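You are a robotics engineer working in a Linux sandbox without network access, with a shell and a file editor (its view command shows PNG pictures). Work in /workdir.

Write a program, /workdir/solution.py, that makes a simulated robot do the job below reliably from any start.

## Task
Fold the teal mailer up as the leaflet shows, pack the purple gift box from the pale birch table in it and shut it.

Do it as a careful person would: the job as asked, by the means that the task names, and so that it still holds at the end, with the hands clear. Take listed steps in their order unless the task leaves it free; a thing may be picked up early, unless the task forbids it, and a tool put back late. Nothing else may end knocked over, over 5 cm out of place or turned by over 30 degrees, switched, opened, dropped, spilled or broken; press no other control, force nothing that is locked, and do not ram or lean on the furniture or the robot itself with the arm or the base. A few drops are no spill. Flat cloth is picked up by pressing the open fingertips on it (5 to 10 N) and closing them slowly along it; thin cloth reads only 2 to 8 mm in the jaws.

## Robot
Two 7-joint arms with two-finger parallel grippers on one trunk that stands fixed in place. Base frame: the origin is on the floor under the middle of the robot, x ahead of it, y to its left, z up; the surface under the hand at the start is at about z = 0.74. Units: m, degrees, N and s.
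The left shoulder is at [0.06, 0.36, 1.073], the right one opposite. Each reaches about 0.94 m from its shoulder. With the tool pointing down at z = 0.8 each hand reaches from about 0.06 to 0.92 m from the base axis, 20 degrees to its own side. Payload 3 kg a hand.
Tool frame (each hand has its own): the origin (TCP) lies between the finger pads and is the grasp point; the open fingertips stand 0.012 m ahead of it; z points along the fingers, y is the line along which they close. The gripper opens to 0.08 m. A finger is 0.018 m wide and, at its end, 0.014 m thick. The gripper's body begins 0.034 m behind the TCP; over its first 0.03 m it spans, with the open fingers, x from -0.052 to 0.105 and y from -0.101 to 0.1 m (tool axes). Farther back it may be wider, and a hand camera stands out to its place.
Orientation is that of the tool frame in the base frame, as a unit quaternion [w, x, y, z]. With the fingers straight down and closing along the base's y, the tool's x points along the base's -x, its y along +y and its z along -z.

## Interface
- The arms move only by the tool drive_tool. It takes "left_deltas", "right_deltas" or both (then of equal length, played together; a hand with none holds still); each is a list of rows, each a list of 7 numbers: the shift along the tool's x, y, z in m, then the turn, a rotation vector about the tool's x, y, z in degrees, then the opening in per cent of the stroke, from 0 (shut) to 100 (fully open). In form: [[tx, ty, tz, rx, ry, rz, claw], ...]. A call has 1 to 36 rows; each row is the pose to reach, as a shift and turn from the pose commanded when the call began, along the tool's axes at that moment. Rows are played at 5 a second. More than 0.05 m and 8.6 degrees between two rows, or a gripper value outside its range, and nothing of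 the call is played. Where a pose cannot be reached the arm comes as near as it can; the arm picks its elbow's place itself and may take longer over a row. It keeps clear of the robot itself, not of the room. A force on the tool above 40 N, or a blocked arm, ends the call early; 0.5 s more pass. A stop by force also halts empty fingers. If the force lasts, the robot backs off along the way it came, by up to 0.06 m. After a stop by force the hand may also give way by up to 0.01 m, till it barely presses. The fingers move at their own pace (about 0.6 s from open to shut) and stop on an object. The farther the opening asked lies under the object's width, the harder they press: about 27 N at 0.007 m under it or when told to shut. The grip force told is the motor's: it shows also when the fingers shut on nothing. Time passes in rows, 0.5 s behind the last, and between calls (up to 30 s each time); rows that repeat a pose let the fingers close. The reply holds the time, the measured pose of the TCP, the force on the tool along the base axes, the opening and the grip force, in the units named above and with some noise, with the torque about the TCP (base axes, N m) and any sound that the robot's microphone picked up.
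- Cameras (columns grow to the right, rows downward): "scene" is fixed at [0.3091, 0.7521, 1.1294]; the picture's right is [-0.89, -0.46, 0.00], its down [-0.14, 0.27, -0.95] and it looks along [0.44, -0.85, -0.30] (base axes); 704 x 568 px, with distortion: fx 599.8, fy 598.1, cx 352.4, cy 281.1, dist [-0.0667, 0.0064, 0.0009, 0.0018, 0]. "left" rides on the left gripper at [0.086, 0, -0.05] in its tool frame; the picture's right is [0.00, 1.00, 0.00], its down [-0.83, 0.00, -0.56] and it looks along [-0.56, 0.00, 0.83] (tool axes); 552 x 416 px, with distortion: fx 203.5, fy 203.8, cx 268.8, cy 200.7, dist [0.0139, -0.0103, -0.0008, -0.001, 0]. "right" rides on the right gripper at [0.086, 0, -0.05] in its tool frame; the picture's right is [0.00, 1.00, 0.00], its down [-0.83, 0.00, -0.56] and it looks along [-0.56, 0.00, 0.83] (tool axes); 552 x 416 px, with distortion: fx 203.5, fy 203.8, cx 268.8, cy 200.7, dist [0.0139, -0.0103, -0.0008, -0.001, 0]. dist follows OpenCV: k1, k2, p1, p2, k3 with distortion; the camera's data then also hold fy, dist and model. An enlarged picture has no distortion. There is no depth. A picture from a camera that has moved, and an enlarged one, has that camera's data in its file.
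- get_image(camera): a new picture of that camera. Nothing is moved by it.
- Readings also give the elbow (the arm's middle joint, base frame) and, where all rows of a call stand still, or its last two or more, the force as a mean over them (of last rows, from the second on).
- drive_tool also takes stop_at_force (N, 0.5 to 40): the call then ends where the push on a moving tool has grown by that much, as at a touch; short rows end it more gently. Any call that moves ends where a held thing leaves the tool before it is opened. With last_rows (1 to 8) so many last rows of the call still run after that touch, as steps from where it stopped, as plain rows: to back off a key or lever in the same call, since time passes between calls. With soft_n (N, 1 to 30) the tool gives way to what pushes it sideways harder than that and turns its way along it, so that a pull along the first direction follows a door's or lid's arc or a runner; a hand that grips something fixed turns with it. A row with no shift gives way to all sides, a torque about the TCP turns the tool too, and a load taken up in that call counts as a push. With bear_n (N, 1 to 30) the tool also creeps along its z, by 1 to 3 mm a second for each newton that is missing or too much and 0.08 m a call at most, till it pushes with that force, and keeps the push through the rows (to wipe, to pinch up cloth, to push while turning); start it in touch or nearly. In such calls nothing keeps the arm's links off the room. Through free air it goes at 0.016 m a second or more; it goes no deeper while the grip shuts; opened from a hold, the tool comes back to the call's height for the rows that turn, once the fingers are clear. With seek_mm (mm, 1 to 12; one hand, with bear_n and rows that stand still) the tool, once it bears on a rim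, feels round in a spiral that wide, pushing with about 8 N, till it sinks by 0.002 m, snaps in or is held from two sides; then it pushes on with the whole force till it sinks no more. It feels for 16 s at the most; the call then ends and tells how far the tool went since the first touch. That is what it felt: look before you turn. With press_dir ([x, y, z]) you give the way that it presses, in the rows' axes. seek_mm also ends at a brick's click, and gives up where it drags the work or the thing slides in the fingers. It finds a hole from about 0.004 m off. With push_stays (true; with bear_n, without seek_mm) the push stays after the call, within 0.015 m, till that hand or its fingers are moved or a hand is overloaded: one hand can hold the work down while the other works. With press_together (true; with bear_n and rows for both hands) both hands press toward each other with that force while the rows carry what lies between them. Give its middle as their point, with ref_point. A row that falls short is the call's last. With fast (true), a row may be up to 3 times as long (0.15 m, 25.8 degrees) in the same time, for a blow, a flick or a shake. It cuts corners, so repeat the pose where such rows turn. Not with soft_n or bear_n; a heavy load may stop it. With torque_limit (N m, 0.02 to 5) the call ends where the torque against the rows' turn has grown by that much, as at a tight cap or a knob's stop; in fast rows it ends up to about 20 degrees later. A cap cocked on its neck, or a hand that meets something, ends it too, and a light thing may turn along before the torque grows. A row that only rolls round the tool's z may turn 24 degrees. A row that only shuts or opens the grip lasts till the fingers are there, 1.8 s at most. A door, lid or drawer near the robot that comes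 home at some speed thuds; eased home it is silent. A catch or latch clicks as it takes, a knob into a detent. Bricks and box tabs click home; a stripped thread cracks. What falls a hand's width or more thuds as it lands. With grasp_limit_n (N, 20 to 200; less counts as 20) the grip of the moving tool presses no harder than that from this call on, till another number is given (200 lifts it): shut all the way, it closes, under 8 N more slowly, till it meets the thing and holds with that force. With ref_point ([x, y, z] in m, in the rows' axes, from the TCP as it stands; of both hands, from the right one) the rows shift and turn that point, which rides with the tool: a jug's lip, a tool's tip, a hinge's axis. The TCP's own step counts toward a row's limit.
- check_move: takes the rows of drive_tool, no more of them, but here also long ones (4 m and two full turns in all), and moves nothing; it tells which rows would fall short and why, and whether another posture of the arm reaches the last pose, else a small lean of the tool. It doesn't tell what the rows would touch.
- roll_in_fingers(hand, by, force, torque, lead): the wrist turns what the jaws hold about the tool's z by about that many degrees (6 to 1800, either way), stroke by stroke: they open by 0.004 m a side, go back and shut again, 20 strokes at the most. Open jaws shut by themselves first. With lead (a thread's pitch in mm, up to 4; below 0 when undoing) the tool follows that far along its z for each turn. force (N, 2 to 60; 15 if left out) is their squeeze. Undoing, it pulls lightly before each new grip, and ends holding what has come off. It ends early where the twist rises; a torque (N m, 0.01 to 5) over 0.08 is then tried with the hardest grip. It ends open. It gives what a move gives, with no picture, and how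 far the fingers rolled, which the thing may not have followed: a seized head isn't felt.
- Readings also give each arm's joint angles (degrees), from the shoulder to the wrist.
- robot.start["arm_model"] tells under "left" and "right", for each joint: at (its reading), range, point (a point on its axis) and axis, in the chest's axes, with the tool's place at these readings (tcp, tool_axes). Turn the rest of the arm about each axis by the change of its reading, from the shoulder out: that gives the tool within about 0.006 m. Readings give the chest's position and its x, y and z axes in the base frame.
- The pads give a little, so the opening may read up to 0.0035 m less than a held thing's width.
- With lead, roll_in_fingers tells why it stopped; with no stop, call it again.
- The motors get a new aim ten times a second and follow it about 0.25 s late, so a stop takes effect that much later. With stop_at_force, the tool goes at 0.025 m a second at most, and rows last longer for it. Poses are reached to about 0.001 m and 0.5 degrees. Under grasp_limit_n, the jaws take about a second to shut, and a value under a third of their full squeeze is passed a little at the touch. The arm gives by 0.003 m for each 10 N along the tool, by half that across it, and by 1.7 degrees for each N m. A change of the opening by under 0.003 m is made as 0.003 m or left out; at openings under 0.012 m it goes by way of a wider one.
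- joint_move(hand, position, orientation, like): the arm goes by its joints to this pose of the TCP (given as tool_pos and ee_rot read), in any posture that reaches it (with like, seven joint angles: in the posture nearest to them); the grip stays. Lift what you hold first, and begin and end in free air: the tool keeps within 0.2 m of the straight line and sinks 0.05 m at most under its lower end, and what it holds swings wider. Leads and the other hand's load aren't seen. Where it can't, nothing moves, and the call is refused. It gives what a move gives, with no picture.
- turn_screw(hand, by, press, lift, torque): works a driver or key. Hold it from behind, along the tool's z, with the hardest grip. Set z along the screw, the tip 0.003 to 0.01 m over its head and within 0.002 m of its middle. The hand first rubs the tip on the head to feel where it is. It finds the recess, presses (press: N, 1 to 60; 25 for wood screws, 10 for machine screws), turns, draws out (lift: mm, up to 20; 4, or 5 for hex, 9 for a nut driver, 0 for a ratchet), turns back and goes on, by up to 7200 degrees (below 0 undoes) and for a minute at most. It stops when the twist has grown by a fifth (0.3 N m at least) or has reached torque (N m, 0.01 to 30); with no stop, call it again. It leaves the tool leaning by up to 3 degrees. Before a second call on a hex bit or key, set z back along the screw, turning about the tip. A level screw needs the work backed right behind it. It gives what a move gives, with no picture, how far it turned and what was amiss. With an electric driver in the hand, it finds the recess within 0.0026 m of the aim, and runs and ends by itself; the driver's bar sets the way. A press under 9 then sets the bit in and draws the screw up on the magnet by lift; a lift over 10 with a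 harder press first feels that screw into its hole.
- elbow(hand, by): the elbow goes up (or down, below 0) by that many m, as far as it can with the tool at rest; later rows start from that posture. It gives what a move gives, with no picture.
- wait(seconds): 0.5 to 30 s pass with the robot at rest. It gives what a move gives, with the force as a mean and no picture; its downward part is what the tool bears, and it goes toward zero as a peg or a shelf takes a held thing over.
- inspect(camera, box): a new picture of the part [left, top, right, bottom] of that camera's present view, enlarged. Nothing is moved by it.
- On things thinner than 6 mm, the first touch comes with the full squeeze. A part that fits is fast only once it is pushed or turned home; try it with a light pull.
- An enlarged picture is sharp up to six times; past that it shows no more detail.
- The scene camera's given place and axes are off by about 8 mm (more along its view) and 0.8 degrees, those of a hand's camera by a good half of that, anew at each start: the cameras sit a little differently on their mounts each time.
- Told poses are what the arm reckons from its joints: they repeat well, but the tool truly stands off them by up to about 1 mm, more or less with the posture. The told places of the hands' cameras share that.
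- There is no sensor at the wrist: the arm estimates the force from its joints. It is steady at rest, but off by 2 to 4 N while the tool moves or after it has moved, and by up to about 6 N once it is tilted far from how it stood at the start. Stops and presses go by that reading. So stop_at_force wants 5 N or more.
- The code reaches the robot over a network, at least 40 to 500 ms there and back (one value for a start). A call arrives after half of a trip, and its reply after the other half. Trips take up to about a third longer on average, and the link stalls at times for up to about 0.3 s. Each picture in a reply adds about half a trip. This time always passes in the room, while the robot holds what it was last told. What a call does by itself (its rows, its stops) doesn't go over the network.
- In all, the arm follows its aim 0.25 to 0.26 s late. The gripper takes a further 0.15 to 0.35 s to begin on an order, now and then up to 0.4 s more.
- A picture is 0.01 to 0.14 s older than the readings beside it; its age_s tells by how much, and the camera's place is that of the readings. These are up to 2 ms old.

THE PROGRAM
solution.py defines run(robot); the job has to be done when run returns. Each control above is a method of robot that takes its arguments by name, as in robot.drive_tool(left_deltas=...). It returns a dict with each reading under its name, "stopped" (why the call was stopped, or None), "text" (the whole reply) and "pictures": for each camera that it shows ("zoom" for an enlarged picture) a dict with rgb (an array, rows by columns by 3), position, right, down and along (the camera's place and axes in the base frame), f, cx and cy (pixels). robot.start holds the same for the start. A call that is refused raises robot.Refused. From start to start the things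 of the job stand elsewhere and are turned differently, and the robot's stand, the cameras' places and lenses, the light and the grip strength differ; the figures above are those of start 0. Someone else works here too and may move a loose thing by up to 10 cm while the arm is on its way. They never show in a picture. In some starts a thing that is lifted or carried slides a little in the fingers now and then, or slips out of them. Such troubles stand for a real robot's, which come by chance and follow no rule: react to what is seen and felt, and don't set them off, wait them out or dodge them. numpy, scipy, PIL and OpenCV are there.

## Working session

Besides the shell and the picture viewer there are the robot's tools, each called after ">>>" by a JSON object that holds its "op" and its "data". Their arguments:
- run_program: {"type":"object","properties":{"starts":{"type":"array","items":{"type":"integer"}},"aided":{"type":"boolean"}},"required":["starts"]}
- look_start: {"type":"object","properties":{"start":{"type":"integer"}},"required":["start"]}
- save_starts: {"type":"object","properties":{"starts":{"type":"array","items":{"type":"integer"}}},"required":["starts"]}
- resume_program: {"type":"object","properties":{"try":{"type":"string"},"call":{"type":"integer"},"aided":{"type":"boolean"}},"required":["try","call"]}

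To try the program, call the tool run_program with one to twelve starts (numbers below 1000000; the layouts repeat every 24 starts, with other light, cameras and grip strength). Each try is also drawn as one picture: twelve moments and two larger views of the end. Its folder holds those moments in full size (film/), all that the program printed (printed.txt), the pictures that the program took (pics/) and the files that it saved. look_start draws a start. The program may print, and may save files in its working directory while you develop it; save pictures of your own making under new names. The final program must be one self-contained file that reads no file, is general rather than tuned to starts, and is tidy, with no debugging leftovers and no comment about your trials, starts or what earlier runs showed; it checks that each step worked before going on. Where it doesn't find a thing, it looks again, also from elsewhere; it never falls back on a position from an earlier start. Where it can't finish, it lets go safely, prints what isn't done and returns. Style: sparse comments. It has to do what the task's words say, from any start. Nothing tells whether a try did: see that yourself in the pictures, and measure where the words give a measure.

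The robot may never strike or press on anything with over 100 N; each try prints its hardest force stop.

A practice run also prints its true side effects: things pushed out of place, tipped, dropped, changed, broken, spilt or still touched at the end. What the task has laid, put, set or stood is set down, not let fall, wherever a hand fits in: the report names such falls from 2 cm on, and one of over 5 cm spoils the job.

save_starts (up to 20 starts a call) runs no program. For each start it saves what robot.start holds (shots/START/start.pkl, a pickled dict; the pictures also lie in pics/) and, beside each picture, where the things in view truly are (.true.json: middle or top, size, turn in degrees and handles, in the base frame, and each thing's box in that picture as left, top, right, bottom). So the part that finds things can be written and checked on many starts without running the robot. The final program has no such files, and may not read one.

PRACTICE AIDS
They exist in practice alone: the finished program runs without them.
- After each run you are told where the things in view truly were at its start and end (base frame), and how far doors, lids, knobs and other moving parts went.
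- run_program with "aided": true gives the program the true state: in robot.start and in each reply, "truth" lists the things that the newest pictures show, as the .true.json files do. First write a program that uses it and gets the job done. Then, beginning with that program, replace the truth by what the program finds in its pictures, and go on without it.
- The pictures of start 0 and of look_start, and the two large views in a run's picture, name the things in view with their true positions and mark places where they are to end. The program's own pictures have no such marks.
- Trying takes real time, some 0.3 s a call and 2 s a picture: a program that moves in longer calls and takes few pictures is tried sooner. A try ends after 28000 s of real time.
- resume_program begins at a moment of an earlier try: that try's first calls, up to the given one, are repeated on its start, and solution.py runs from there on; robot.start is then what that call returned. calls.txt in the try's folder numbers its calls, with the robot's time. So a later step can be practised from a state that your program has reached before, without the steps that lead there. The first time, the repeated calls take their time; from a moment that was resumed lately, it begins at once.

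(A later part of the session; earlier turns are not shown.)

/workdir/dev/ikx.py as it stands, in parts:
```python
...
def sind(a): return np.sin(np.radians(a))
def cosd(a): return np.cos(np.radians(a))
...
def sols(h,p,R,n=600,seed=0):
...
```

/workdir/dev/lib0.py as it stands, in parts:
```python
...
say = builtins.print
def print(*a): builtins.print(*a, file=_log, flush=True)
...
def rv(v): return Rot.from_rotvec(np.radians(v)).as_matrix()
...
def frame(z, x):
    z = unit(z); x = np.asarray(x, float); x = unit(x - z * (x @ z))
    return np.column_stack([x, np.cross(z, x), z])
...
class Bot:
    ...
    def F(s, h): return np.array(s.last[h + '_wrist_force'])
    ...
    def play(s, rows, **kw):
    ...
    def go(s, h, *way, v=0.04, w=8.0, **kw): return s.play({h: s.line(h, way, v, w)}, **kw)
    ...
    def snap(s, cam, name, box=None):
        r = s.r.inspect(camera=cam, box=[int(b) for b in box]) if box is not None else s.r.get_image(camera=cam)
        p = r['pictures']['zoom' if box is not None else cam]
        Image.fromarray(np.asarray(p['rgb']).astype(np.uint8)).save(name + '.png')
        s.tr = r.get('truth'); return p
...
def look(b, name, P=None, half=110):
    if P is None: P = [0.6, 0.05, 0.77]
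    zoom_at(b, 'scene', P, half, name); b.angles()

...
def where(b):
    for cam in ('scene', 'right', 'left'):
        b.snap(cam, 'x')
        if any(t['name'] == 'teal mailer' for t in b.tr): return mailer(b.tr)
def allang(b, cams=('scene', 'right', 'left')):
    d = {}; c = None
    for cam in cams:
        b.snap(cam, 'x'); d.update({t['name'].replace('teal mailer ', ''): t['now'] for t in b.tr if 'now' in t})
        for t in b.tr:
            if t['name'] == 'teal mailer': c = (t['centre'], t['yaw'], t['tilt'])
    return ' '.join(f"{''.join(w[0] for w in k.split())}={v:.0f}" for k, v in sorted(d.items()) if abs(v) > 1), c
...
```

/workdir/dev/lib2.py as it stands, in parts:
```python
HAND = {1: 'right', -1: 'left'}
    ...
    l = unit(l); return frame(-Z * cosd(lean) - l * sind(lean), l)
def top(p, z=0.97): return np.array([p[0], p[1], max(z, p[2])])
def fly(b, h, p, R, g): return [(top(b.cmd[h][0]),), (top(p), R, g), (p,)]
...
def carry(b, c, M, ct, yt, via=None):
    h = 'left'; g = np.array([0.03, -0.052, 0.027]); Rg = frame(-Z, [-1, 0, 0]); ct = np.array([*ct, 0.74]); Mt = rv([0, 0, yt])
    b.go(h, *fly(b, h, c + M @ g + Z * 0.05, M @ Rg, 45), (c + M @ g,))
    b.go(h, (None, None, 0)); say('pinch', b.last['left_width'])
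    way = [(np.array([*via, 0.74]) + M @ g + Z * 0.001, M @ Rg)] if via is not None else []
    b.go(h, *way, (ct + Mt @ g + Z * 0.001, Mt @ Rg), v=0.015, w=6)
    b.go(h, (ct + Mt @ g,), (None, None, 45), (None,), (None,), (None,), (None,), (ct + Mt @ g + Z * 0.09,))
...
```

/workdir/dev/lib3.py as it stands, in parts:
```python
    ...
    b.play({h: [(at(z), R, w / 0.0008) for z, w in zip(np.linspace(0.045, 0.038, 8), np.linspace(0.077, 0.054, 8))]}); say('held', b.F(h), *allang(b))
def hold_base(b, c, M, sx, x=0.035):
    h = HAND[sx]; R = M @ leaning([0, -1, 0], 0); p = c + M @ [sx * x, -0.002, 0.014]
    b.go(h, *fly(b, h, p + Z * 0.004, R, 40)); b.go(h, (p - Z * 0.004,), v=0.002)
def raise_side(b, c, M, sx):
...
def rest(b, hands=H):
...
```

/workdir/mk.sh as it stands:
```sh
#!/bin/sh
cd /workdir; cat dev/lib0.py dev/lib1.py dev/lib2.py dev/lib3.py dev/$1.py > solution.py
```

>>> {"op": "resume_program", "data": {"try": "038_start0", "call": 238, "aided": true}}

```text
start 0: the program ran to its end; ended at 396 s after 36 calls; force stops 0; side effects: none; picture: runs/039_start0/film.png
truly, at the start (base frame, m): teal mailer middle [0.604, 0.042, 0.741], turned -89.0 degrees; gift box middle [0.67, -0.192, 0.75], turned -89.0 degrees; teal mailer inside top [0.608, 0.042, 0.742], turned -89.0 degrees; gift box middle [0.69, -0.28, 0.75], turned 3.0 degrees; teal mailer left inner wall middle [0.602, 0.198, 0.741], turned to 0.0 degrees (shut 90.0, open 0.0); teal mailer left wall top middle [0.602, 0.174, 0.741], turned to 0.0 degrees (shut 90.0, open 0.0); teal mailer right inner wall middle [0.605, -0.114, 0.741], turned to 0.0 degrees (shut 90.0, open 0.0); teal mailer left outer wall middle [0.603, 0.15, 0.741], turned to -0.0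 degrees (shut 90.0, open 0.0); teal mailer right wall top middle [0.605, -0.091, 0.741], turned to 0.0 degrees (shut 90.0, open 0.0); teal mailer left back ear middle [0.674, 0.147, 0.741], turned to 0.0 degrees (shut 90.0, open 0.0); teal mailer left front ear middle [0.531, 0.146, 0.741], turned to -0.0 degrees (shut 90.0, open 0.0); teal mailer right outer wall middle [0.605, -0.066, 0.741], turned to -0.0 degrees (shut 90.0, open 0.0); gift box middle [0.69, 0.4, 0.75], turned 5.0 degrees; teal mailer right front ear middle [0.533, -0.064, 0.741], turned to -0.0 degrees (shut 90.0, open 0.0); teal mailer right back ear middle [0.676, -0.063, 0.741], turned to 0.0 degrees (shut 90.0, open 0.0); teal mailer left lid wing middle [0.75, 0.136, 0.741], turned to 0.0 degrees (shut 90.0, open 0.0)
truly, at the end (base frame, m): teal mailer middle [0.516, 0.06, 0.741], turned -82.0 degrees; gift box middle [0.67, -0.192, 0.75], turned -89.0 degrees; teal mailer inside top [0.52, 0.061, 0.742], turned -82.0 degrees; teal mailer left lid wing middle [0.579, 0.164, 0.831], turned to -1.1 degrees (shut 90.0, open 0.0); teal mailer left wall top middle [0.504, 0.143, 0.785], turned to 87.4 degrees (shut 90.0, open 0.0); teal mailer tuck flap middle [0.623, 0.076, 0.889], turned to 1.3 degrees (shut 90.0, open 0.0); teal mailer left back ear middle [0.533, 0.147, 0.762], turned to 89.4 degrees (shut 90.0, open 0.0); teal mailer left outer wall middle [0.503, 0.145, 0.763], turned to 89.4 degrees (shut 90.0, open 0.0); teal mailer left inner wall middle [0.504, 0.14, 0.764], turned to 91.7 degrees (shut 90.0, open 0.0); teal mailer lid middle [0.591, 0.071, 0.829], turned to -28.0 degrees (shut 90.0, open 0.0); gift box middle [0.69, -0.28, 0.75], turned 3.0 degrees; teal mailer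 back wall middle [0.567, 0.068, 0.763], turned to 89.2 degrees (shut 90.0, open 0.0); gift box middle [0.69, 0.4, 0.75], turned 5.0 degrees; teal mailer right lid wing middle [0.605, -0.021, 0.831], turned to 0.0 degrees (shut 90.0, open 0.0); teal mailer front wall middle [0.465, 0.053, 0.763], turned to 89.3 degrees (shut 90.0, open 0.0); teal mailer right wall top middle [0.528, -0.023, 0.785], turned to 89.7 degrees (shut 90.0, open 0.0)
truly, parts that move: teal mailer left inner wall turns from 90 (shut) to 0 (open) degrees: 0 at the start, 0 to 104.9 on the way, 91.7 at the end; teal mailer left wall top turns from 90 (shut) to 0 (open) degrees: 0 at the start, -0.2 to 103.6 on the way, 87.4 at the end; teal mailer right inner wall turns from 90 (shut) to 0 (open) degrees: 0 at the start, 0 to 89.4 on the way, 89.4 at the end; teal mailer left outer wall turns from 90 (shut) to 0 (open) degrees: -0 at the start, -0 to 90.6 on the way, 89.4 at the end; teal mailer right wall top turns from 90 (shut) to 0 (open) degrees: 0 at the start, 0 to 89.7 on the way, 89.7 at the end; teal mailer left back ear turns from 90 (shut) to 0 (open) degrees: 0 at the start, 0 to 90 on the way, 89.4 at the end; teal mailer left front ear turns from 90 (shut) to 0 (open) degrees: -0 at the start, -0 to 90.1 on the way, 89.4 at the end; teal mailer right outer wall turns from 90 (shut) to 0 (open) degrees: -0 at the start, -0 to 90.2 on the way, 89.4 at the end
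pinch 0.0019
bw=89 fw=90 lbe=79 lfe=82 llw=-1 l=-28 tf=1 ([0.516, 0.06, 0.741], -82.0, 0)
 free bw=88 fw=89 lbe=84 lfe=85 liw=1 low=42 lwt=1 l=-28 rbe=89 rfe=89 riw=89 row=89 rwt=90 ([0.516, 0.061, 0.741], -82.0, 0)
held [ 0.4  0.6 11. ]
r140 0.03 [ 0.  -0.3 -0.4] bw=88 fw=89 lbe=90 lfe=90 liw=34 low=91 lwt=104 rbe=89 rfe=89 riw=89 row=89 rwt=90 ([0.516, 0.061, 0.741], -82.0, 0)
shut 0.0085 [-1.3 -0.3  8.2] bw=88 fw=89 lbe=90 lfe=90 liw=105 llw=-1 low=91 lwt=76 rbe=90 rfe=90 riw=89 row=90 rwt=90 ([0.516, 0.06, 0.741], -82.0, 0)
   > heard: click
rock 0.007 [ 1.  -1.2  4.8] bw=88 fw=89 lbe=90 lfe=90 liw=92 llw=-1 low=90 lwt=88 rbe=90 rfe=90 riw=89 row=90 rwt=90 ([0.516, 0.06, 0.741], -82.0, 0)
bw=89 fw=89 lbe=89 lfe=89 liw=92 llw=-1 low=89 lwt=87 l=-28 rwt=90 tf=1 ([0.516, 0.06, 0.741], -82.0, 0)
```

```bash
cd /workdir; cat > tmp/t.py <<'E'
import sys; sys.path.insert(0,'dev')
from ikx import *
def showout(h,p,R):
    Q,E,mg=sols(h,np.asarray(p,float),R,800); s=1 if h=='left' else -1
    for z in (1.3,1.2,1.1):
        k=np.where((E[:,1]*s>0.3)&(abs(E[:,2]-z)<0.025))[0]
        for kk in (k[Q[k,5]>0],k[Q[k,5]<=0]):
            if len(kk): i=kk[np.argmax(mg[kk])]; print('  ',Q[i].round(0).astype(int),E[i].round(2),round(mg[i]))
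if __name__=='__main__':
 for a in (-28,):
  for lean in (50,65):
   for xc,yaw in ((0.55,-90),(0.665,-90),(0.665,-105)):
    M=rv([0,0,yaw]); e=np.array([0,-sind(a),cosd(a)]); ex=np.array([1,0,0.])
    R=M@frame(-ex*sind(lean)-e*cosd(lean),ex); p=np.array([xc,0.03,0.74])+M@(np.array([0.065,0.0516,0.0445])+0.055*e)
    print(a,lean,xc,yaw); showout('right',p,R)
E
python3 tmp/t.py; tail -2 runs/039_start0/calls.txt
```

```text
-28 50 0.55 -90
   [-11  50  35  99  38  52 -90] [ 0.35 -0.37  1.22] 49
   [-35  74  64 101 -10  45 -62] [ 0.36 -0.48  1.12] 25
-28 50 0.665 -90
   [ -2  68  29  61  30  68 -80] [ 0.38 -0.33  1.12] 31
-28 50 0.665 -105
   [ 10  52   7  84  64  58 -91] [ 0.35 -0.3   1.21] 47
   [-28  73  58  88   1  39 -62] [ 0.37 -0.44  1.12] 26
-28 65 0.55 -90
   [ -10   49   30  101   61   55 -107] [ 0.35 -0.37  1.22] 50
   [-36  74  62 105  14  37 -82] [ 0.36 -0.49  1.12] 25
-28 65 0.665 -90
   [ -9  69  35  69  41  62 -89] [ 0.38 -0.36  1.12] 30
-28 65 0.665 -105
   [  10   51    4   88   84   61 -105] [ 0.35 -0.3   1.21] 48
   [-29  73  58  93  28  32 -85] [ 0.37 -0.45  1.12] 26
273 395.7 s get_image
274 396.0 s inspect
```

```bash
cd /workdir; cat >> dev/lib3.py <<'E'
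def lid_axes(M, a): return M @ [0, -sind(a), cosd(a)], M @ [0, -cosd(a), -sind(a)]
LID = np.array([0, 0.0516, 0.0445])
def lid_now(b):
    d = {}
    for cam in ('scene', 'right', 'left'):
        b.snap(cam, 'x'); d.update({t['name'].replace('teal mailer ', ''): t['now'] for t in b.tr if 'now' in t})
    return d['lid'] - 0.8
def crease(b, h, o, u, n, R, L):
    rep = lambda s: say(s, b.last[h + '_width'], b.F(h), *allang(b))
    lead = R @ [-0.009 * np.sign(R[:, 0] @ u), 0, 0.012]
    def at(phi, gap=0.0):
        r = np.interp(phi, [0, 60, 90, 90.01, 150], [L - 0.009, L - 0.006, L, L - 0.0135, L - 0.008])
        tip = r * np.array([cosd(phi), sind(phi)]) + (0.001 + gap) * np.array([sind(phi), -cosd(phi)])
        pad = tip[1] - (0.0135 if phi <= 90 else 0); w = 0.024 if phi <= 90 else max(pad + 0.002, 0.013)
        return o + u * tip[0] + n * (pad - w / 2) - lead, R, w / 0.0008
    p, _, g = at(0, 0.008)
    b.go(h, *fly(b, h, p + u * 0.03, R, g), (p,))
    b.play({h: [at(0, 0.004)] + [at(a) for a in np.linspace(0, 30, 6)]}); rep(30)
    b.play({h: [at(a) for a in np.linspace(30, 90, 10)]}); rep(90)
    b.play({h: [at(a) for a in np.linspace(95, 150, 10)]}); rep(150)
    p = o - u * (L - 0.006) + n * 0.002 - lead
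    b.go(h, (p, R, 0), *[(None,)] * 5); rep('shut')
    return p
def fold_wing(b, c, M, sx, a, release=True):
    h = HAND[sx]; e, n = lid_axes(M, a); u = M @ [sx, 0, 0]; R = frame(-u * sind(65) - e * cosd(65), u)
    p = crease(b, h, c + M @ (LID + [sx * 0.078, 0, 0]) + e * 0.058, u, n, R, 0.035)
    if release:
        b.go(h, (p + n * 0.015, R, 50), (p + n * 0.02 + u * 0.02, R, 60), (p + n * 0.02 + u * 0.06,), v=0.005); say('free', *allang(b))
E
cat > dev/e26.py <<'E'
def main(robot):
    b = Bot(robot); c, M = where(b)
    carry(b, c, M, (0.56, 0.06), -90); rest(b); c, M = where(b); say(*allang(b)); a = lid_now(b)
    hold_base(b, c, M, -1, 0.045); fold_wing(b, c, M, 1, a); rest(b); look(b, 'w1', c + Z * 0.06, 110)
    c, M = where(b); a = lid_now(b)
    hold_base(b, c, M, 1, 0.045); fold_wing(b, c, M, -1, a); rest(b); look(b, 'w2', c + Z * 0.06, 110)
E
./mk.sh e26
```

```text
(no output)
```

>>> {"op": "resume_program", "data": {"try": "039_start0", "call": 274, "aided": true}}

```text
start 0: the program ran to its end; ended at 481 s after 71 calls; force stops 0; side effects: none; picture: runs/040_start0/film.png
truly, at the start (base frame, m): teal mailer middle [0.604, 0.042, 0.741], turned -89.0 degrees; gift box middle [0.67, -0.192, 0.75], turned -89.0 degrees; teal mailer inside top [0.608, 0.042, 0.742], turned -89.0 degrees; gift box middle [0.69, -0.28, 0.75], turned 3.0 degrees; teal mailer left inner wall middle [0.602, 0.198, 0.741], turned to 0.0 degrees (shut 90.0, open 0.0); teal mailer left wall top middle [0.602, 0.174, 0.741], turned to 0.0 degrees (shut 90.0, open 0.0); teal mailer right inner wall middle [0.605, -0.114, 0.741], turned to 0.0 degrees (shut 90.0, open 0.0); teal mailer left outer wall middle [0.603, 0.15, 0.741], turned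 to -0.0 degrees (shut 90.0, open 0.0); teal mailer right wall top middle [0.605, -0.091, 0.741], turned to 0.0 degrees (shut 90.0, open 0.0); teal mailer left back ear middle [0.674, 0.147, 0.741], turned to 0.0 degrees (shut 90.0, open 0.0); teal mailer left front ear middle [0.531, 0.146, 0.741], turned to -0.0 degrees (shut 90.0, open 0.0); teal mailer right outer wall middle [0.605, -0.066, 0.741], turned to -0.0 degrees (shut 90.0, open 0.0); gift box middle [0.69, 0.4, 0.75], turned 5.0 degrees; teal mailer right front ear middle [0.533, -0.064, 0.741], turned to -0.0 degrees (shut 90.0, open 0.0); teal mailer right back ear middle [0.676, -0.063, 0.741], turned to 0.0 degrees (shut 90.0, open 0.0); teal mailer left lid wing middle [0.75, 0.136, 0.741], turned to 0.0 degrees (shut 90.0, open 0.0)
truly, at the end (base frame, m): teal mailer middle [0.556, 0.062, 0.741], turned -89.0 degrees; gift box middle [0.676, -0.191, 0.75], turned -90.0 degrees; teal mailer inside top [0.56, 0.062, 0.742], turned -89.0 degrees; teal mailer left lid wing middle [0.615, 0.139, 0.839], turned to 95.8 degrees (shut 90.0, open 0.0); teal mailer left wall top middle [0.554, 0.146, 0.785], turned to 87.4 degrees (shut 90.0, open 0.0); teal mailer left outer wall middle [0.554, 0.148, 0.763], turned to 89.4 degrees (shut 90.0, open 0.0); teal mailer left front ear middle [0.525, 0.145, 0.761], turned to 89.4 degrees (shut 90.0, open 0.0); teal mailer left inner wall middle [0.554, 0.143, 0.764], turned to 91.6 degrees (shut 90.0, open 0.0); teal mailer left back ear middle [0.584, 0.146, 0.761], turned to 89.4 degrees (shut 90.0, open 0.0); teal mailer tuck flap middle [0.659, 0.064, 0.892], turned to 1.3 degrees (shut 90.0, open 0.0); gift box middle [0.69, -0.28, 0.75], turned 3.0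 degrees; teal mailer lid middle [0.629, 0.063, 0.83], turned to -26.1 degrees (shut 90.0, open 0.0); teal mailer front wall middle [0.505, 0.061, 0.763], turned to 90.0 degrees (shut 90.0, open 0.0); gift box middle [0.69, 0.4, 0.75], turned 5.0 degrees; teal mailer back wall middle [0.607, 0.063, 0.763], turned to 89.9 degrees (shut 90.0, open 0.0); teal mailer right lid wing middle [0.617, -0.012, 0.839], turned to 96.6 degrees (shut 90.0, open 0.0)
truly, parts that move: teal mailer left inner wall turns from 90 (shut) to 0 (open) degrees: 0 at the start, 0 to 104.9 on the way, 91.6 at the end; teal mailer left wall top turns from 90 (shut) to 0 (open) degrees: 0 at the start, -0.2 to 103.6 on the way, 87.4 at the end; teal mailer right inner wall turns from 90 (shut) to 0 (open) degrees: 0 at the start, 0 to 89.4 on the way, 89.3 at the end; teal mailer left outer wall turns from 90 (shut) to 0 (open) degrees: -0 at the start, -0 to 90.6 on the way, 89.4 at the end; teal mailer right wall top turns from 90 (shut) to 0 (open) degrees: 0 at the start, 0 to 89.7 on the way, 89.7 at the end; teal mailer left back ear turns from 90 (shut) to 0 (open) degrees: 0 at the start, 0 to 90 on the way, 89.4 at the end; teal mailer left front ear turns from 90 (shut) to 0 (open) degrees: -0 at the start, -0 to 90 on the way, 89.4 at the end; teal mailer right outer wall turns from 90 (shut) to 0 (open) degrees: -0 at the start, -0 to 90.2 on the way, 89.4 at the end
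pinch 0.0019
bw=89 fw=90 lbe=89 lfe=89 liw=92 llw=-1 low=89 lwt=87 l=-28 rwt=90 tf=1 ([0.558, 0.06, 0.741], -90.0, 0)
30 0.0241 [ 1.9 -0.2 -2.2] bw=90 fw=90 lbe=89 lfe=89 liw=92 llw=-1 low=89 lwt=87 l=-20 rbe=89 rfe=89 riw=89 rlw=4 row=89 rwt=90 tf=1 ([0.557, 0.068, 0.741], -91.0, 0)
90 0.0241 [ 0.5 -4.6 -2.2] bw=91 fw=90 lfe=89 liw=92 llw=-1 low=89 lwt=87 l=-8 rbe=89 riw=89 rlw=37 row=89 rwt=90 ([0.557, 0.068, 0.741], -91.0, 0)
150 0.0163 [-1.  -2.6 -1.2] bw=90 fw=90 lfe=89 liw=92 low=89 lwt=87 l=-29 rbe=89 riw=89 rlw=127 row=89 rwt=90 tf=1 ([0.558, 0.07, 0.741], -89.0, 0)
shut 0.003 [ 0.1 -4.9 -1. ] bw=90 fw=90 lfe=89 liw=92 low=89 lwt=87 l=-28 rbe=89 riw=89 rlw=172 row=89 rwt=90 tf=1 ([0.558, 0.07, 0.741], -89.0, 0)
free bw=91 fw=90 lfe=89 liw=92 llw=-1 low=89 lwt=87 l=-26 rbe=89 riw=89 rlw=97 row=89 rwt=90 ([0.557, 0.069, 0.741], -90.0, 0)
30 0.0237 [ 1.3  2.5 -1.5] bw=91 fw=90 lbe=89 liw=92 llw=4 low=89 lwt=87 l=-18 rbe=89 rfe=89 riw=89 rlw=97 row=89 rwt=90 ([0.556, 0.063, 0.741], -89.0, 0)
90 0.0237 [-0.4  2.7 -1.7] bw=91 fw=90 liw=92 llw=72 low=89 lwt=87 l=-17 rbe=89 rfe=89 riw=89 rlw=97 row=89 rwt=90 ([0.556, 0.063, 0.741], -89.0, 0)
150 0.0163 [ 0.7  3.8 -0.4] bw=90 fw=90 liw=92 llw=140 low=89 lwt=87 l=-28 rbe=89 rfe=89 riw=89 row=89 rwt=90 tf=1 ([0.556, 0.062, 0.741], -89.0, 0)
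shut 0.0041 [0.9 1.6 1.8] bw=90 fw=90 liw=92 llw=172 low=89 lwt=87 l=-27 rbe=89 rfe=89 riw=89 row=89 rwt=90 tf=1 ([0.556, 0.062, 0.741], -89.0, 0)
free bw=90 fw=90 liw=92 llw=96 low=89 lwt=87 l=-26 rbe=89 rfe=89 riw=89 rlw=97 row=89 rwt=90 ([0.556, 0.063, 0.741], -89.0, 0)
```

```bash
cd /workdir; sed -i 's/def hold_base(b, c, M, sx, x=0.035)/def hold_base(b, c, M, sx, x=0.04)/; s/b.go(h, \*fly(b, h, p + Z \* 0.004, R, 40)); b.go(h, (p - Z \* 0.004,), v=0.002)/b.go(h, *fly(b, h, p + Z * 0.004, R, 22)); b.go(h, (p - Z * 0.004,), v=0.002)/' dev/lib3.py; cat >> dev/lib3.py <<'E'
def fold_tuck(b, c, M, a):
    e, n = lid_axes(M, a); ex = M @ [1, 0, 0]; o = c + M @ LID
    Rl = frame(ex * sind(70) - e * cosd(70), -ex); p = o - ex * 0.0815 + e * 0.066
    b.go('left', *fly(b, 'left', p - ex * 0.06, Rl, 60), (p,)); b.go('left', (p, Rl, 0), *[(None,)] * 5); say('lid', b.last['left_width'], b.F('left'), *allang(b))
    R = frame(-e * cosd(8) - ex * sind(8), ex)
    q = crease(b, 'right', o + e * 0.0995 - ex * 0.01, e, n, R, 0.038)
    b.go('right', (q + n * 0.015, R, 50), (q + n * 0.02 + e * 0.02, R, 60), (q + n * 0.02 + e * 0.06,), v=0.005); say('free', *allang(b))
    b.go('left', (p, Rl, 40), *[(None,)] * 3, (p - ex * 0.06,))
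E
cat > dev/e26.py <<'E'
def main(robot):
    b = Bot(robot); c, M = where(b); a = lid_now(b)
    fold_tuck(b, c, M, a); rest(b); look(b, 'w0', c + Z * 0.06, 110)
    for sx in (1, -1):
        c, M = where(b); a = lid_now(b)
        hold_base(b, c, M, -sx); fold_wing(b, c, M, sx, a); rest(b); look(b, f'w{sx+2}', c + Z * 0.06, 110)
E
./mk.sh e26; sed -n 274,286p runs/040_start0/calls.txt
```

```text
274 396.0 s inspect
275 396.2 s get_image
276 400.8 s drive_tool
277 402.1 s drive_tool
278 403.3 s drive_tool
279 406.3 s drive_tool
280 409.9 s drive_tool
281 410.0 s get_image
282 410.5 s get_image
283 410.9 s get_image
284 411.2 s get_image
285 411.6 s get_image
286 412.0 s get_image
```

>>> {"op": "resume_program", "data": {"try": "040_start0", "call": 281, "aided": true}}

```text
start 0: the program ran to its end; ended at 423 s after 10 calls; force stops 0; side effects: po box lid is still touched; po box left dust is still touched; picture: runs/041_start0/film.png
truly, at the start (base frame, m): teal mailer middle [0.604, 0.042, 0.741], turned -89.0 degrees; gift box middle [0.67, -0.192, 0.75], turned -89.0 degrees; teal mailer inside top [0.608, 0.042, 0.742], turned -89.0 degrees; gift box middle [0.69, -0.28, 0.75], turned 3.0 degrees; teal mailer left inner wall middle [0.602, 0.198, 0.741], turned to 0.0 degrees (shut 90.0, open 0.0); teal mailer left wall top middle [0.602, 0.174, 0.741], turned to 0.0 degrees (shut 90.0, open 0.0); teal mailer right inner wall middle [0.605, -0.114, 0.741], turned to 0.0 degrees (shut 90.0, open 0.0); teal mailer left outer wall middle [0.603, 0.15, 0.741], turned to -0.0 degrees (shut 90.0, open 0.0); teal mailer right wall top middle [0.605, -0.091, 0.741], turned to 0.0 degrees (shut 90.0, open 0.0); teal mailer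 left back ear middle [0.674, 0.147, 0.741], turned to 0.0 degrees (shut 90.0, open 0.0); teal mailer left front ear middle [0.531, 0.146, 0.741], turned to -0.0 degrees (shut 90.0, open 0.0); teal mailer right outer wall middle [0.605, -0.066, 0.741], turned to -0.0 degrees (shut 90.0, open 0.0); gift box middle [0.69, 0.4, 0.75], turned 5.0 degrees; teal mailer right front ear middle [0.533, -0.064, 0.741], turned to -0.0 degrees (shut 90.0, open 0.0); teal mailer right back ear middle [0.676, -0.063, 0.741], turned to 0.0 degrees (shut 90.0, open 0.0); teal mailer left lid wing middle [0.75, 0.136, 0.741], turned to 0.0 degrees (shut 90.0, open 0.0)
truly, at the end (base frame, m): teal mailer middle [0.558, 0.059, 0.742], turned -90.0 degrees; gift box middle [0.67, -0.192, 0.75], turned -89.0 degrees; teal mailer inside top [0.562, 0.059, 0.743], turned -90.0 degrees; teal mailer left lid wing middle [0.636, 0.152, 0.831], turned to 0.5 degrees (shut 90.0, open 0.0); teal mailer lid middle [0.634, 0.059, 0.829], turned to -26.3 degrees (shut 90.0, open 0.0); teal mailer tuck flap middle [0.667, 0.058, 0.889], turned to 1.3 degrees (shut 90.0, open 0.0); teal mailer left wall top middle [0.559, 0.143, 0.786], turned to 87.4 degrees (shut 90.0, open 0.0); teal mailer left inner wall middle [0.559, 0.14, 0.765], turned to 91.7 degrees (shut 90.0, open 0.0); teal mailer left outer wall middle [0.559, 0.145, 0.764], turned to 89.4 degrees (shut 90.0, open 0.0); teal mailer right lid wing middle [0.635, -0.035, 0.831], turned to 0.0 degrees (shut 90.0, open 0.0); teal mailer front wall middle [0.507, 0.059, 0.765], turned to 90.0 degrees (shut 90.0, open 0.0); teal mailer right wall top middle [0.559, -0.025, 0.786], turned to 89.7 degrees (shut 90.0, open 0.0); teal mailer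 right outer wall middle [0.558, -0.027, 0.764], turned to 89.4 degrees (shut 90.0, open 0.0); gift box middle [0.69, 0.4, 0.75], turned 5.0 degrees; leaflet middle [1.018, 0.134, 0.873], turned -86.0 degrees; gift box middle [0.69, -0.28, 0.75], turned 3.0 degrees
truly, parts that move: teal mailer left inner wall turns from 90 (shut) to 0 (open) degrees: 0 at the start, 0 to 91.7 on the way, 91.7 at the end; teal mailer left wall top turns from 90 (shut) to 0 (open) degrees: 0 at the start, 0 to 87.4 on the way, 87.4 at the end; teal mailer right inner wall turns from 90 (shut) to 0 (open) degrees: 0 at the start, 0 to 89.4 on the way, 89.4 at the end; teal mailer left outer wall turns from 90 (shut) to 0 (open) degrees: -0 at the start, -0 to 89.4 on the way, 89.4 at the end; teal mailer right wall top turns from 90 (shut) to 0 (open) degrees: 0 at the start, 0 to 89.7 on the way, 89.7 at the end; teal mailer left back ear turns from 90 (shut) to 0 (open) degrees: 0 at the start, 0 to 89.4 on the way, 89.4 at the end; teal mailer left front ear turns from 90 (shut) to 0 (open) degrees: -0 at the start, -0 to -0 on the way, -0 at the end; teal mailer right outer wall turns from 90 (shut) to 0 (open) degrees: -0 at the start, -0 to 89.4 on the way, 89.4 at the end
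lid 0.0019 [0.6 1.  2.3] bw=89 fw=90 lbe=89 liw=92 low=89 lwt=87 l=-26 riw=89 row=89 rwt=90 tf=1 ([0.558, 0.059, 0.743], -90.0, 2)
ABORT right hand out of reach, approached as far as the arm can: row 12 (row 12: the arm is stretched; short by 0.028 m and 6.0 degrees)
```

```bash
cd /workdir; python3 - <<'E'
s=open('dev/lib3.py').read()
a=s.index('def fold_tuck')
s=s[:a]+'''def fold_tuck(b, c, M, a):
    ex = M @ [1, 0, 0]; o = c + M @ LID
    def side(a, g=0, out=0.0):
        e, n = lid_axes(M, a); return o - ex * (0.0815 + out) + e * 0.066, frame(ex * sind(70) - e * cosd(70), -ex), g
    hold_base(b, c, M, 1)
    b.go('left', *fly(b, 'left', *side(a, 60, 0.06)), side(a, 60)); b.go('left', side(a), *[(None,)] * 5); say('lid', b.last['left_width'], b.F('left'), *allang(b))
    b.play({'left': [side(t) for t in np.r_[np.linspace(a, 20, 12), np.linspace(20, 0, 5)]]}); say('up', b.F('left'), *allang(b))
    e, n = lid_axes(M, 0); R = frame(-e * cosd(8) - ex * sind(8), ex)
    b.go('right', (b.cmd['right'][0] + Z * 0.055,), (b.cmd['right'][0] + Z * 0.1 + n * 0.04,))
    q = crease(b, 'right', o + e * 0.0995 - ex * 0.01, e, n, R, 0.038)
    b.go('right', (q + n * 0.015, R, 50), (q + n * 0.02 + e * 0.02, R, 60), (q + n * 0.02 + e * 0.06,), v=0.005); say('free', *allang(b))
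    b.go('left', side(0, 40), *[(None,)] * 3, side(0, 40, 0.06))
'''
s=s.replace("def top(p, z=0.97)","def top(p, z=0.97)")
open('dev/lib3.py','w').write(s)
E
./mk.sh e26
```

```text
(no output)
```

>>> {"op": "resume_program", "data": {"try": "040_start0", "call": 281, "aided": true}}

```text
start 0: the program ran to its end; ended at 428 s after 12 calls; force stops 1, the hardest at 40 N; side effects: po box is still touched; po box lid is still touched; po box left dust is still touched; po box flap is still touched; picture: runs/042_start0/film.png
truly, at the start (base frame, m): teal mailer middle [0.604, 0.042, 0.741], turned -89.0 degrees; gift box middle [0.67, -0.192, 0.75], turned -89.0 degrees; teal mailer inside top [0.608, 0.042, 0.742], turned -89.0 degrees; gift box middle [0.69, -0.28, 0.75], turned 3.0 degrees; teal mailer left inner wall middle [0.602, 0.198, 0.741], turned to 0.0 degrees (shut 90.0, open 0.0); teal mailer left wall top middle [0.602, 0.174, 0.741], turned to 0.0 degrees (shut 90.0, open 0.0); teal mailer right inner wall middle [0.605, -0.114, 0.741], turned to 0.0 degrees (shut 90.0, open 0.0); teal mailer left outer wall middle [0.603, 0.15, 0.741], turned to -0.0 degrees (shut 90.0, open 0.0); teal mailer right wall top middle [0.605, -0.091, 0.741], turned to 0.0 degrees (shut 90.0, open 0.0); teal mailer left back ear middle [0.674, 0.147, 0.741], turned to 0.0 degrees (shut 90.0, open 0.0); teal mailer left front ear middle [0.531, 0.146, 0.741], turned to -0.0 degrees (shut 90.0, open 0.0); teal mailer right outer wall middle [0.605, -0.066, 0.741], turned to -0.0 degrees (shut 90.0, open 0.0); gift box middle [0.69, 0.4, 0.75], turned 5.0 degrees; teal mailer right front ear middle [0.533, -0.064, 0.741], turned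 to -0.0 degrees (shut 90.0, open 0.0); teal mailer right back ear middle [0.676, -0.063, 0.741], turned to 0.0 degrees (shut 90.0, open 0.0); teal mailer left lid wing middle [0.75, 0.136, 0.741], turned to 0.0 degrees (shut 90.0, open 0.0)
truly, at the end (base frame, m): teal mailer middle [0.572, 0.059, 0.741], turned -82.0 degrees; gift box middle [0.67, -0.192, 0.75], turned -89.0 degrees; teal mailer left lid wing middle [0.596, 0.156, 0.836], turned to -7.5 degrees (shut 90.0, open 0.0); teal mailer front wall middle [0.521, 0.052, 0.763], turned to 90.0 degrees (shut 90.0, open 0.0); teal mailer right front ear middle [0.553, -0.028, 0.762], turned to 89.4 degrees (shut 90.0, open 0.0); teal mailer right inner wall middle [0.582, -0.022, 0.764], turned to 89.4 degrees (shut 90.0, open 0.0); teal mailer right outer wall middle [0.583, -0.027, 0.764], turned to 89.4 degrees (shut 90.0, open 0.0); teal mailer right wall top middle [0.582, -0.024, 0.785], turned to 89.7 degrees (shut 90.0, open 0.0); teal mailer left wall top middle [0.56, 0.142, 0.786], turned to 87.4 degrees (shut 90.0, open 0.0); teal mailer back wall middle [0.622, 0.065, 0.764], turned to 90.5 degrees (shut 90.0, open 0.0); teal mailer lid middle [0.607, 0.063, 0.833], turned to 16.3 degrees (shut 90.0, open 0.0); teal mailer left inner wall middle [0.561, 0.139, 0.764], turned to 91.7 degrees (shut 90.0, open 0.0); teal mailer left outer wall middle [0.56, 0.144, 0.764], turned to 89.4 degrees (shut 90.0, open 0.0); teal mailer tuck flap middle [0.591, 0.061, 0.9], turned to -13.0 degrees (shut 90.0, open 0.0); gift box middle [0.69, 0.4, 0.75], turned 5.0 degrees; gift box middle [0.69, -0.28, 0.75], turned 3.0 degrees
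truly, parts that move: teal mailer left inner wall turns from 90 (shut) to 0 (open) degrees: 0 at the start, 0 to 91.7 on the way, 91.7 at the end; teal mailer left wall top turns from 90 (shut) to 0 (open) degrees: 0 at the start, 0 to 87.4 on the way, 87.4 at the end; teal mailer right inner wall turns from 90 (shut) to 0 (open) degrees: 0 at the start, 0 to 89.4 on the way, 89.4 at the end; teal mailer left outer wall turns from 90 (shut) to 0 (open) degrees: -0 at the start, -0 to 89.4 on the way, 89.4 at the end; teal mailer right wall top turns from 90 (shut) to 0 (open) degrees: 0 at the start, 0 to 89.7 on the way, 89.7 at the end; teal mailer left back ear turns from 90 (shut) to 0 (open) degrees: 0 at the start, 0 to 89.4 on the way, 89.4 at the end; teal mailer left front ear turns from 90 (shut) to 0 (open) degrees: -0 at the start, -0 to -0 on the way, -0 at the end; teal mailer right outer wall turns from 90 (shut) to 0 (open) degrees: -0 at the start, -0 to 89.4 on the way, 89.4 at the end
lid 0.0019 [1.5 2.6 2.8] bw=90 fw=90 lbe=89 liw=92 low=89 lwt=87 l=-28 rfe=89 riw=89 row=89 rwt=90 tf=1 ([0.559, 0.06, 0.741], -91.0, 0)
ABORT stopped in row 15 (right hand): the force on the tool passed its limit at 40 N (the readings are from after the stop); the commanded pose is now the measured one
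```

```bash
cd /workdir; python3 - <<'E'
s=open('dev/lib3.py').read()
s=s.replace("    hold_base(b, c, M, 1)\n    b.go('left', *fly(b, 'left', *side","    b.go('left', *fly(b, 'left', *side")
s=s.replace("    b.go('right', (b.cmd['right'][0] + Z * 0.055,), (b.cmd['right'][0] + Z * 0.1 + n * 0.04,))\n","")
s=s.replace("[sx * x, -0.002, 0.014]","[sx * x, y, 0.014]").replace("def hold_base(b, c, M, sx, x=0.04)","def hold_base(b, c, M, sx, x=0.04, y=-0.002)")
open('dev/lib3.py','w').write(s)
E
sed -i 's/hold_base(b, c, M, -sx);/hold_base(b, c, M, -sx, y=-0.025);/' dev/e26.py; ./mk.sh e26
```

```text
(no output)
```

>>> {"op": "resume_program", "data": {"try": "040_start0", "call": 281, "aided": true}}

```text
start 0: the program ran to its end; ended at 493 s after 73 calls; force stops 1, the hardest at 40 N; side effects: po box flap is still touched; po box does not stay where it was left; picture: runs/043_start0/film.png
truly, at the start (base frame, m): teal mailer middle [0.604, 0.042, 0.741], turned -89.0 degrees; gift box middle [0.67, -0.192, 0.75], turned -89.0 degrees; teal mailer inside top [0.608, 0.042, 0.742], turned -89.0 degrees; gift box middle [0.69, -0.28, 0.75], turned 3.0 degrees; teal mailer left inner wall middle [0.602, 0.198, 0.741], turned to 0.0 degrees (shut 90.0, open 0.0); teal mailer left wall top middle [0.602, 0.174, 0.741], turned to 0.0 degrees (shut 90.0, open 0.0); teal mailer right inner wall middle [0.605, -0.114, 0.741], turned to 0.0 degrees (shut 90.0, open 0.0); teal mailer left outer wall middle [0.603, 0.15, 0.741], turned to -0.0 degrees (shut 90.0, open 0.0); teal mailer right wall top middle [0.605, -0.091, 0.741], turned to 0.0 degrees (shut 90.0, open 0.0); teal mailer left back ear middle [0.674, 0.147, 0.741], turned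 to 0.0 degrees (shut 90.0, open 0.0); teal mailer left front ear middle [0.531, 0.146, 0.741], turned to -0.0 degrees (shut 90.0, open 0.0); teal mailer right outer wall middle [0.605, -0.066, 0.741], turned to -0.0 degrees (shut 90.0, open 0.0); gift box middle [0.69, 0.4, 0.75], turned 5.0 degrees; teal mailer right front ear middle [0.533, -0.064, 0.741], turned to -0.0 degrees (shut 90.0, open 0.0); teal mailer right back ear middle [0.676, -0.063, 0.741], turned to 0.0 degrees (shut 90.0, open 0.0); teal mailer left lid wing middle [0.75, 0.136, 0.741], turned to 0.0 degrees (shut 90.0, open 0.0)
truly, at the end (base frame, m): teal mailer middle [0.572, 0.279, 0.899], turned -85.0 degrees; gift box middle [0.67, -0.192, 0.75], turned -89.0 degrees; teal mailer inside top [0.576, 0.279, 0.901], turned -85.0 degrees; teal mailer front wall middle [0.519, 0.272, 0.913], turned to 90.0 degrees (shut 90.0, open 0.0); teal mailer left wall top middle [0.559, 0.351, 0.96], turned to 87.4 degrees (shut 90.0, open 0.0); teal mailer left front ear middle [0.533, 0.355, 0.932], turned to 89.4 degrees (shut 90.0, open 0.0); teal mailer left inner wall middle [0.562, 0.353, 0.939], turned to 91.7 degrees (shut 90.0, open 0.0); teal mailer left outer wall middle [0.562, 0.358, 0.939], turned to 89.4 degrees (shut 90.0, open 0.0); teal mailer lid middle [0.611, 0.261, 0.998], turned to -2.3 degrees (shut 90.0, open 0.0); teal mailer back wall middle [0.619, 0.277, 0.928], turned to 90.4 degrees (shut 90.0, open 0.0); teal mailer tuck flap middle [0.587, 0.248, 1.047], turned to 80.4 degrees (shut 90.0, open 0.0); teal mailer left back ear middle [0.591, 0.357, 0.941], turned to 89.4 degrees (shut 90.0, open 0.0); teal mailer right wall top middle [0.573, 0.188, 0.924], turned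 to 89.7 degrees (shut 90.0, open 0.0); teal mailer left lid wing middle [0.603, 0.351, 1.02], turned to -0.2 degrees (shut 90.0, open 0.0); teal mailer right inner wall middle [0.575, 0.195, 0.904], turned to 89.4 degrees (shut 90.0, open 0.0); teal mailer right outer wall middle [0.576, 0.19, 0.903], turned to 89.4 degrees (shut 90.0, open 0.0)
truly, parts that move: teal mailer left inner wall turns from 90 (shut) to 0 (open) degrees: 0 at the start, 0 to 91.7 on the way, 91.7 at the end; teal mailer left wall top turns from 90 (shut) to 0 (open) degrees: 0 at the start, 0 to 87.4 on the way, 87.4 at the end; teal mailer right inner wall turns from 90 (shut) to 0 (open) degrees: 0 at the start, 0 to 89.4 on the way, 89.4 at the end; teal mailer left outer wall turns from 90 (shut) to 0 (open) degrees: -0 at the start, -0 to 89.4 on the way, 89.4 at the end; teal mailer right wall top turns from 90 (shut) to 0 (open) degrees: 0 at the start, 0 to 89.7 on the way, 89.7 at the end; teal mailer left back ear turns from 90 (shut) to 0 (open) degrees: 0 at the start, 0 to 89.4 on the way, 89.4 at the end; teal mailer left front ear turns from 90 (shut) to 0 (open) degrees: -0 at the start, -0 to 89.4 on the way, 89.4 at the end; teal mailer right outer wall turns from 90 (shut) to 0 (open) degrees: -0 at the start, -0 to 89.4 on the way, 89.4 at the end
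lid 0.0019 [0.9 0.7 2.4] bw=89 fw=90 lbe=89 liw=92 low=89 lwt=87 l=-26 riw=89 row=89 rwt=90 tf=1 ([0.557, 0.059, 0.743], -90.0, 2)
up [0.7 1.2 1.1] bw=91 fw=90 lbe=89 liw=92 low=89 lwt=87 row=89 rwt=90 tf=1 ([0.56, 0.058, 0.741], -90.0, 0)
30 0.0233 [ 5.4 -0.2  2.7] bw=91 fw=90 lbe=89 liw=92 llw=5 low=89 lwt=87 riw=89 row=89 rwt=90 tf=15 ([0.555, 0.062, 0.741], -94.0, 0)
90 0.0237 [3.7 0.5 5.1] bw=91 fw=90 llw=6 low=89 lwt=87 riw=89 row=89 rwt=90 tf=90 ([0.554, 0.063, 0.741], -95.0, 0)
150 0.0178 [-1.1  0.9  3.4] bw=90 fw=90 lfe=89 liw=92 llw=-2 low=89 lwt=87 riw=89 row=89 rwt=90 tf=149 ([0.563, 0.057, 0.741], -88.0, 0)
shut 0.0056 [-1.6 -2.3  2.3] bw=90 fw=90 lfe=89 liw=92 low=89 lwt=87 riw=89 row=89 rwt=90 tf=172 ([0.562, 0.058, 0.741], -89.0, 0)
free bw=90 fw=90 lfe=89 liw=92 low=89 lwt=87 riw=89 row=89 rwt=90 tf=95 ([0.561, 0.058, 0.741], -90.0, 0)
30 0.0233 [ 2.2 -0.8 -1.9] bw=90 fw=90 lbe=89 lfe=89 liw=92 low=89 lwt=87 l=5 rbe=89 riw=89 rlw=11 row=89 rwt=90 tf=121 ([0.563, 0.066, 0.741], -91.0, 0)
90 0.0233 [ 1.8 -1.8 -2.3] bw=90 fw=90 lfe=89 liw=92 low=89 lwt=87 l=4 rbe=89 riw=89 rlw=71 row=89 rwt=90 tf=121 ([0.563, 0.066, 0.741], -91.0, 0)
150 0.0137 [-0.6 -3.1 -2.1] bw=90 fw=90 lfe=89 liw=92 low=89 lwt=87 l=-3 rbe=89 riw=89 rlw=134 row=89 rwt=90 tf=95 ([0.563, 0.066, 0.741], -91.0, 0)
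shut 0.0033 [-0.7 -2.4 -1.6] bw=90 fw=90 lfe=89 liw=92 low=89 lwt=87 l=-1 rbe=89 riw=89 rlw=172 row=89 rwt=90 tf=95 ([0.565, 0.067, 0.741], -92.0, 0)
free bw=91 fw=90 lfe=89 liw=92 low=89 lwt=87 l=-2 rbe=89 riw=89 rlw=95 row=89 rwt=90 tf=95 ([0.564, 0.065, 0.741], -93.0, 0)
ABORT stopped in row 12 (right hand): the force on the tool passed its limit at 40 N (the readings are from after the stop) (hand on the other arm); the commanded pose is now the measured one
```

```bash
cd /workdir; cat > tmp/t.py <<'E'
import sys; sys.path.insert(0,'dev')
from ikx import *
def best(h,p,R):
    Q,E,mg=sols(h,np.asarray(p,float),R,200); s=1 if h=='left' else -1
    k=np.where(mg>5)[0]
    return int(Q[k,3].max()) if len(k) else None
ex=np.array([1,0,0.]); LID=np.array([0, 0.0516, 0.0445])
for yc in (0.0,0.05):
 for yaw in (-75,-90,-105,-120):
  M=rv([0,0,yaw]); c=np.array([0.665,yc,0.74]); out=[]
  for a in (-28,-40):
    e=np.array([0,-sind(a),cosd(a)]); n=np.array([0,-cosd(a),-sind(a)])
    for sx,h in ((1,'right'),(-1,'left')):
        R=M@frame(-sx*ex*sind(65)-e*cosd(65),sx*ex); out.append(best(h,c+M@(LID+sx*ex*0.115+0.042*e-0.034*n),R))
  R=M@frame([-0.14,0,-1],ex); out.append(('tuck',best('right',c+M@(LID+[0,0.034,0.17]),R)))
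  R=M@frame([0,0,-1],ex); out.append(('close',best('right',c+M@[0.02,0.09,0.17],R)))
  print(yc,yaw,out)
E
python3 tmp/t.py
```

```text
0.0 -75 [None, 92, None, 85, ('tuck', 55), ('close', 53)]
0.0 -90 [62, 62, 46, 46, ('tuck', 63), ('close', 61)]
0.0 -105 [92, None, 85, None, ('tuck', 71), ('close', 69)]
0.0 -120 [112, None, 107, None, ('tuck', 80), ('close', 77)]
0.05 -75 [None, 92, None, 85, ('tuck', None), ('close', None)]
0.05 -90 [59, 63, 40, 47, ('tuck', 49), ('close', 45)]
0.05 -105 [90, None, 84, None, ('tuck', 61), ('close', 58)]
0.05 -120 [110, None, 106, None, ('tuck', 71), ('close', 69)]
```

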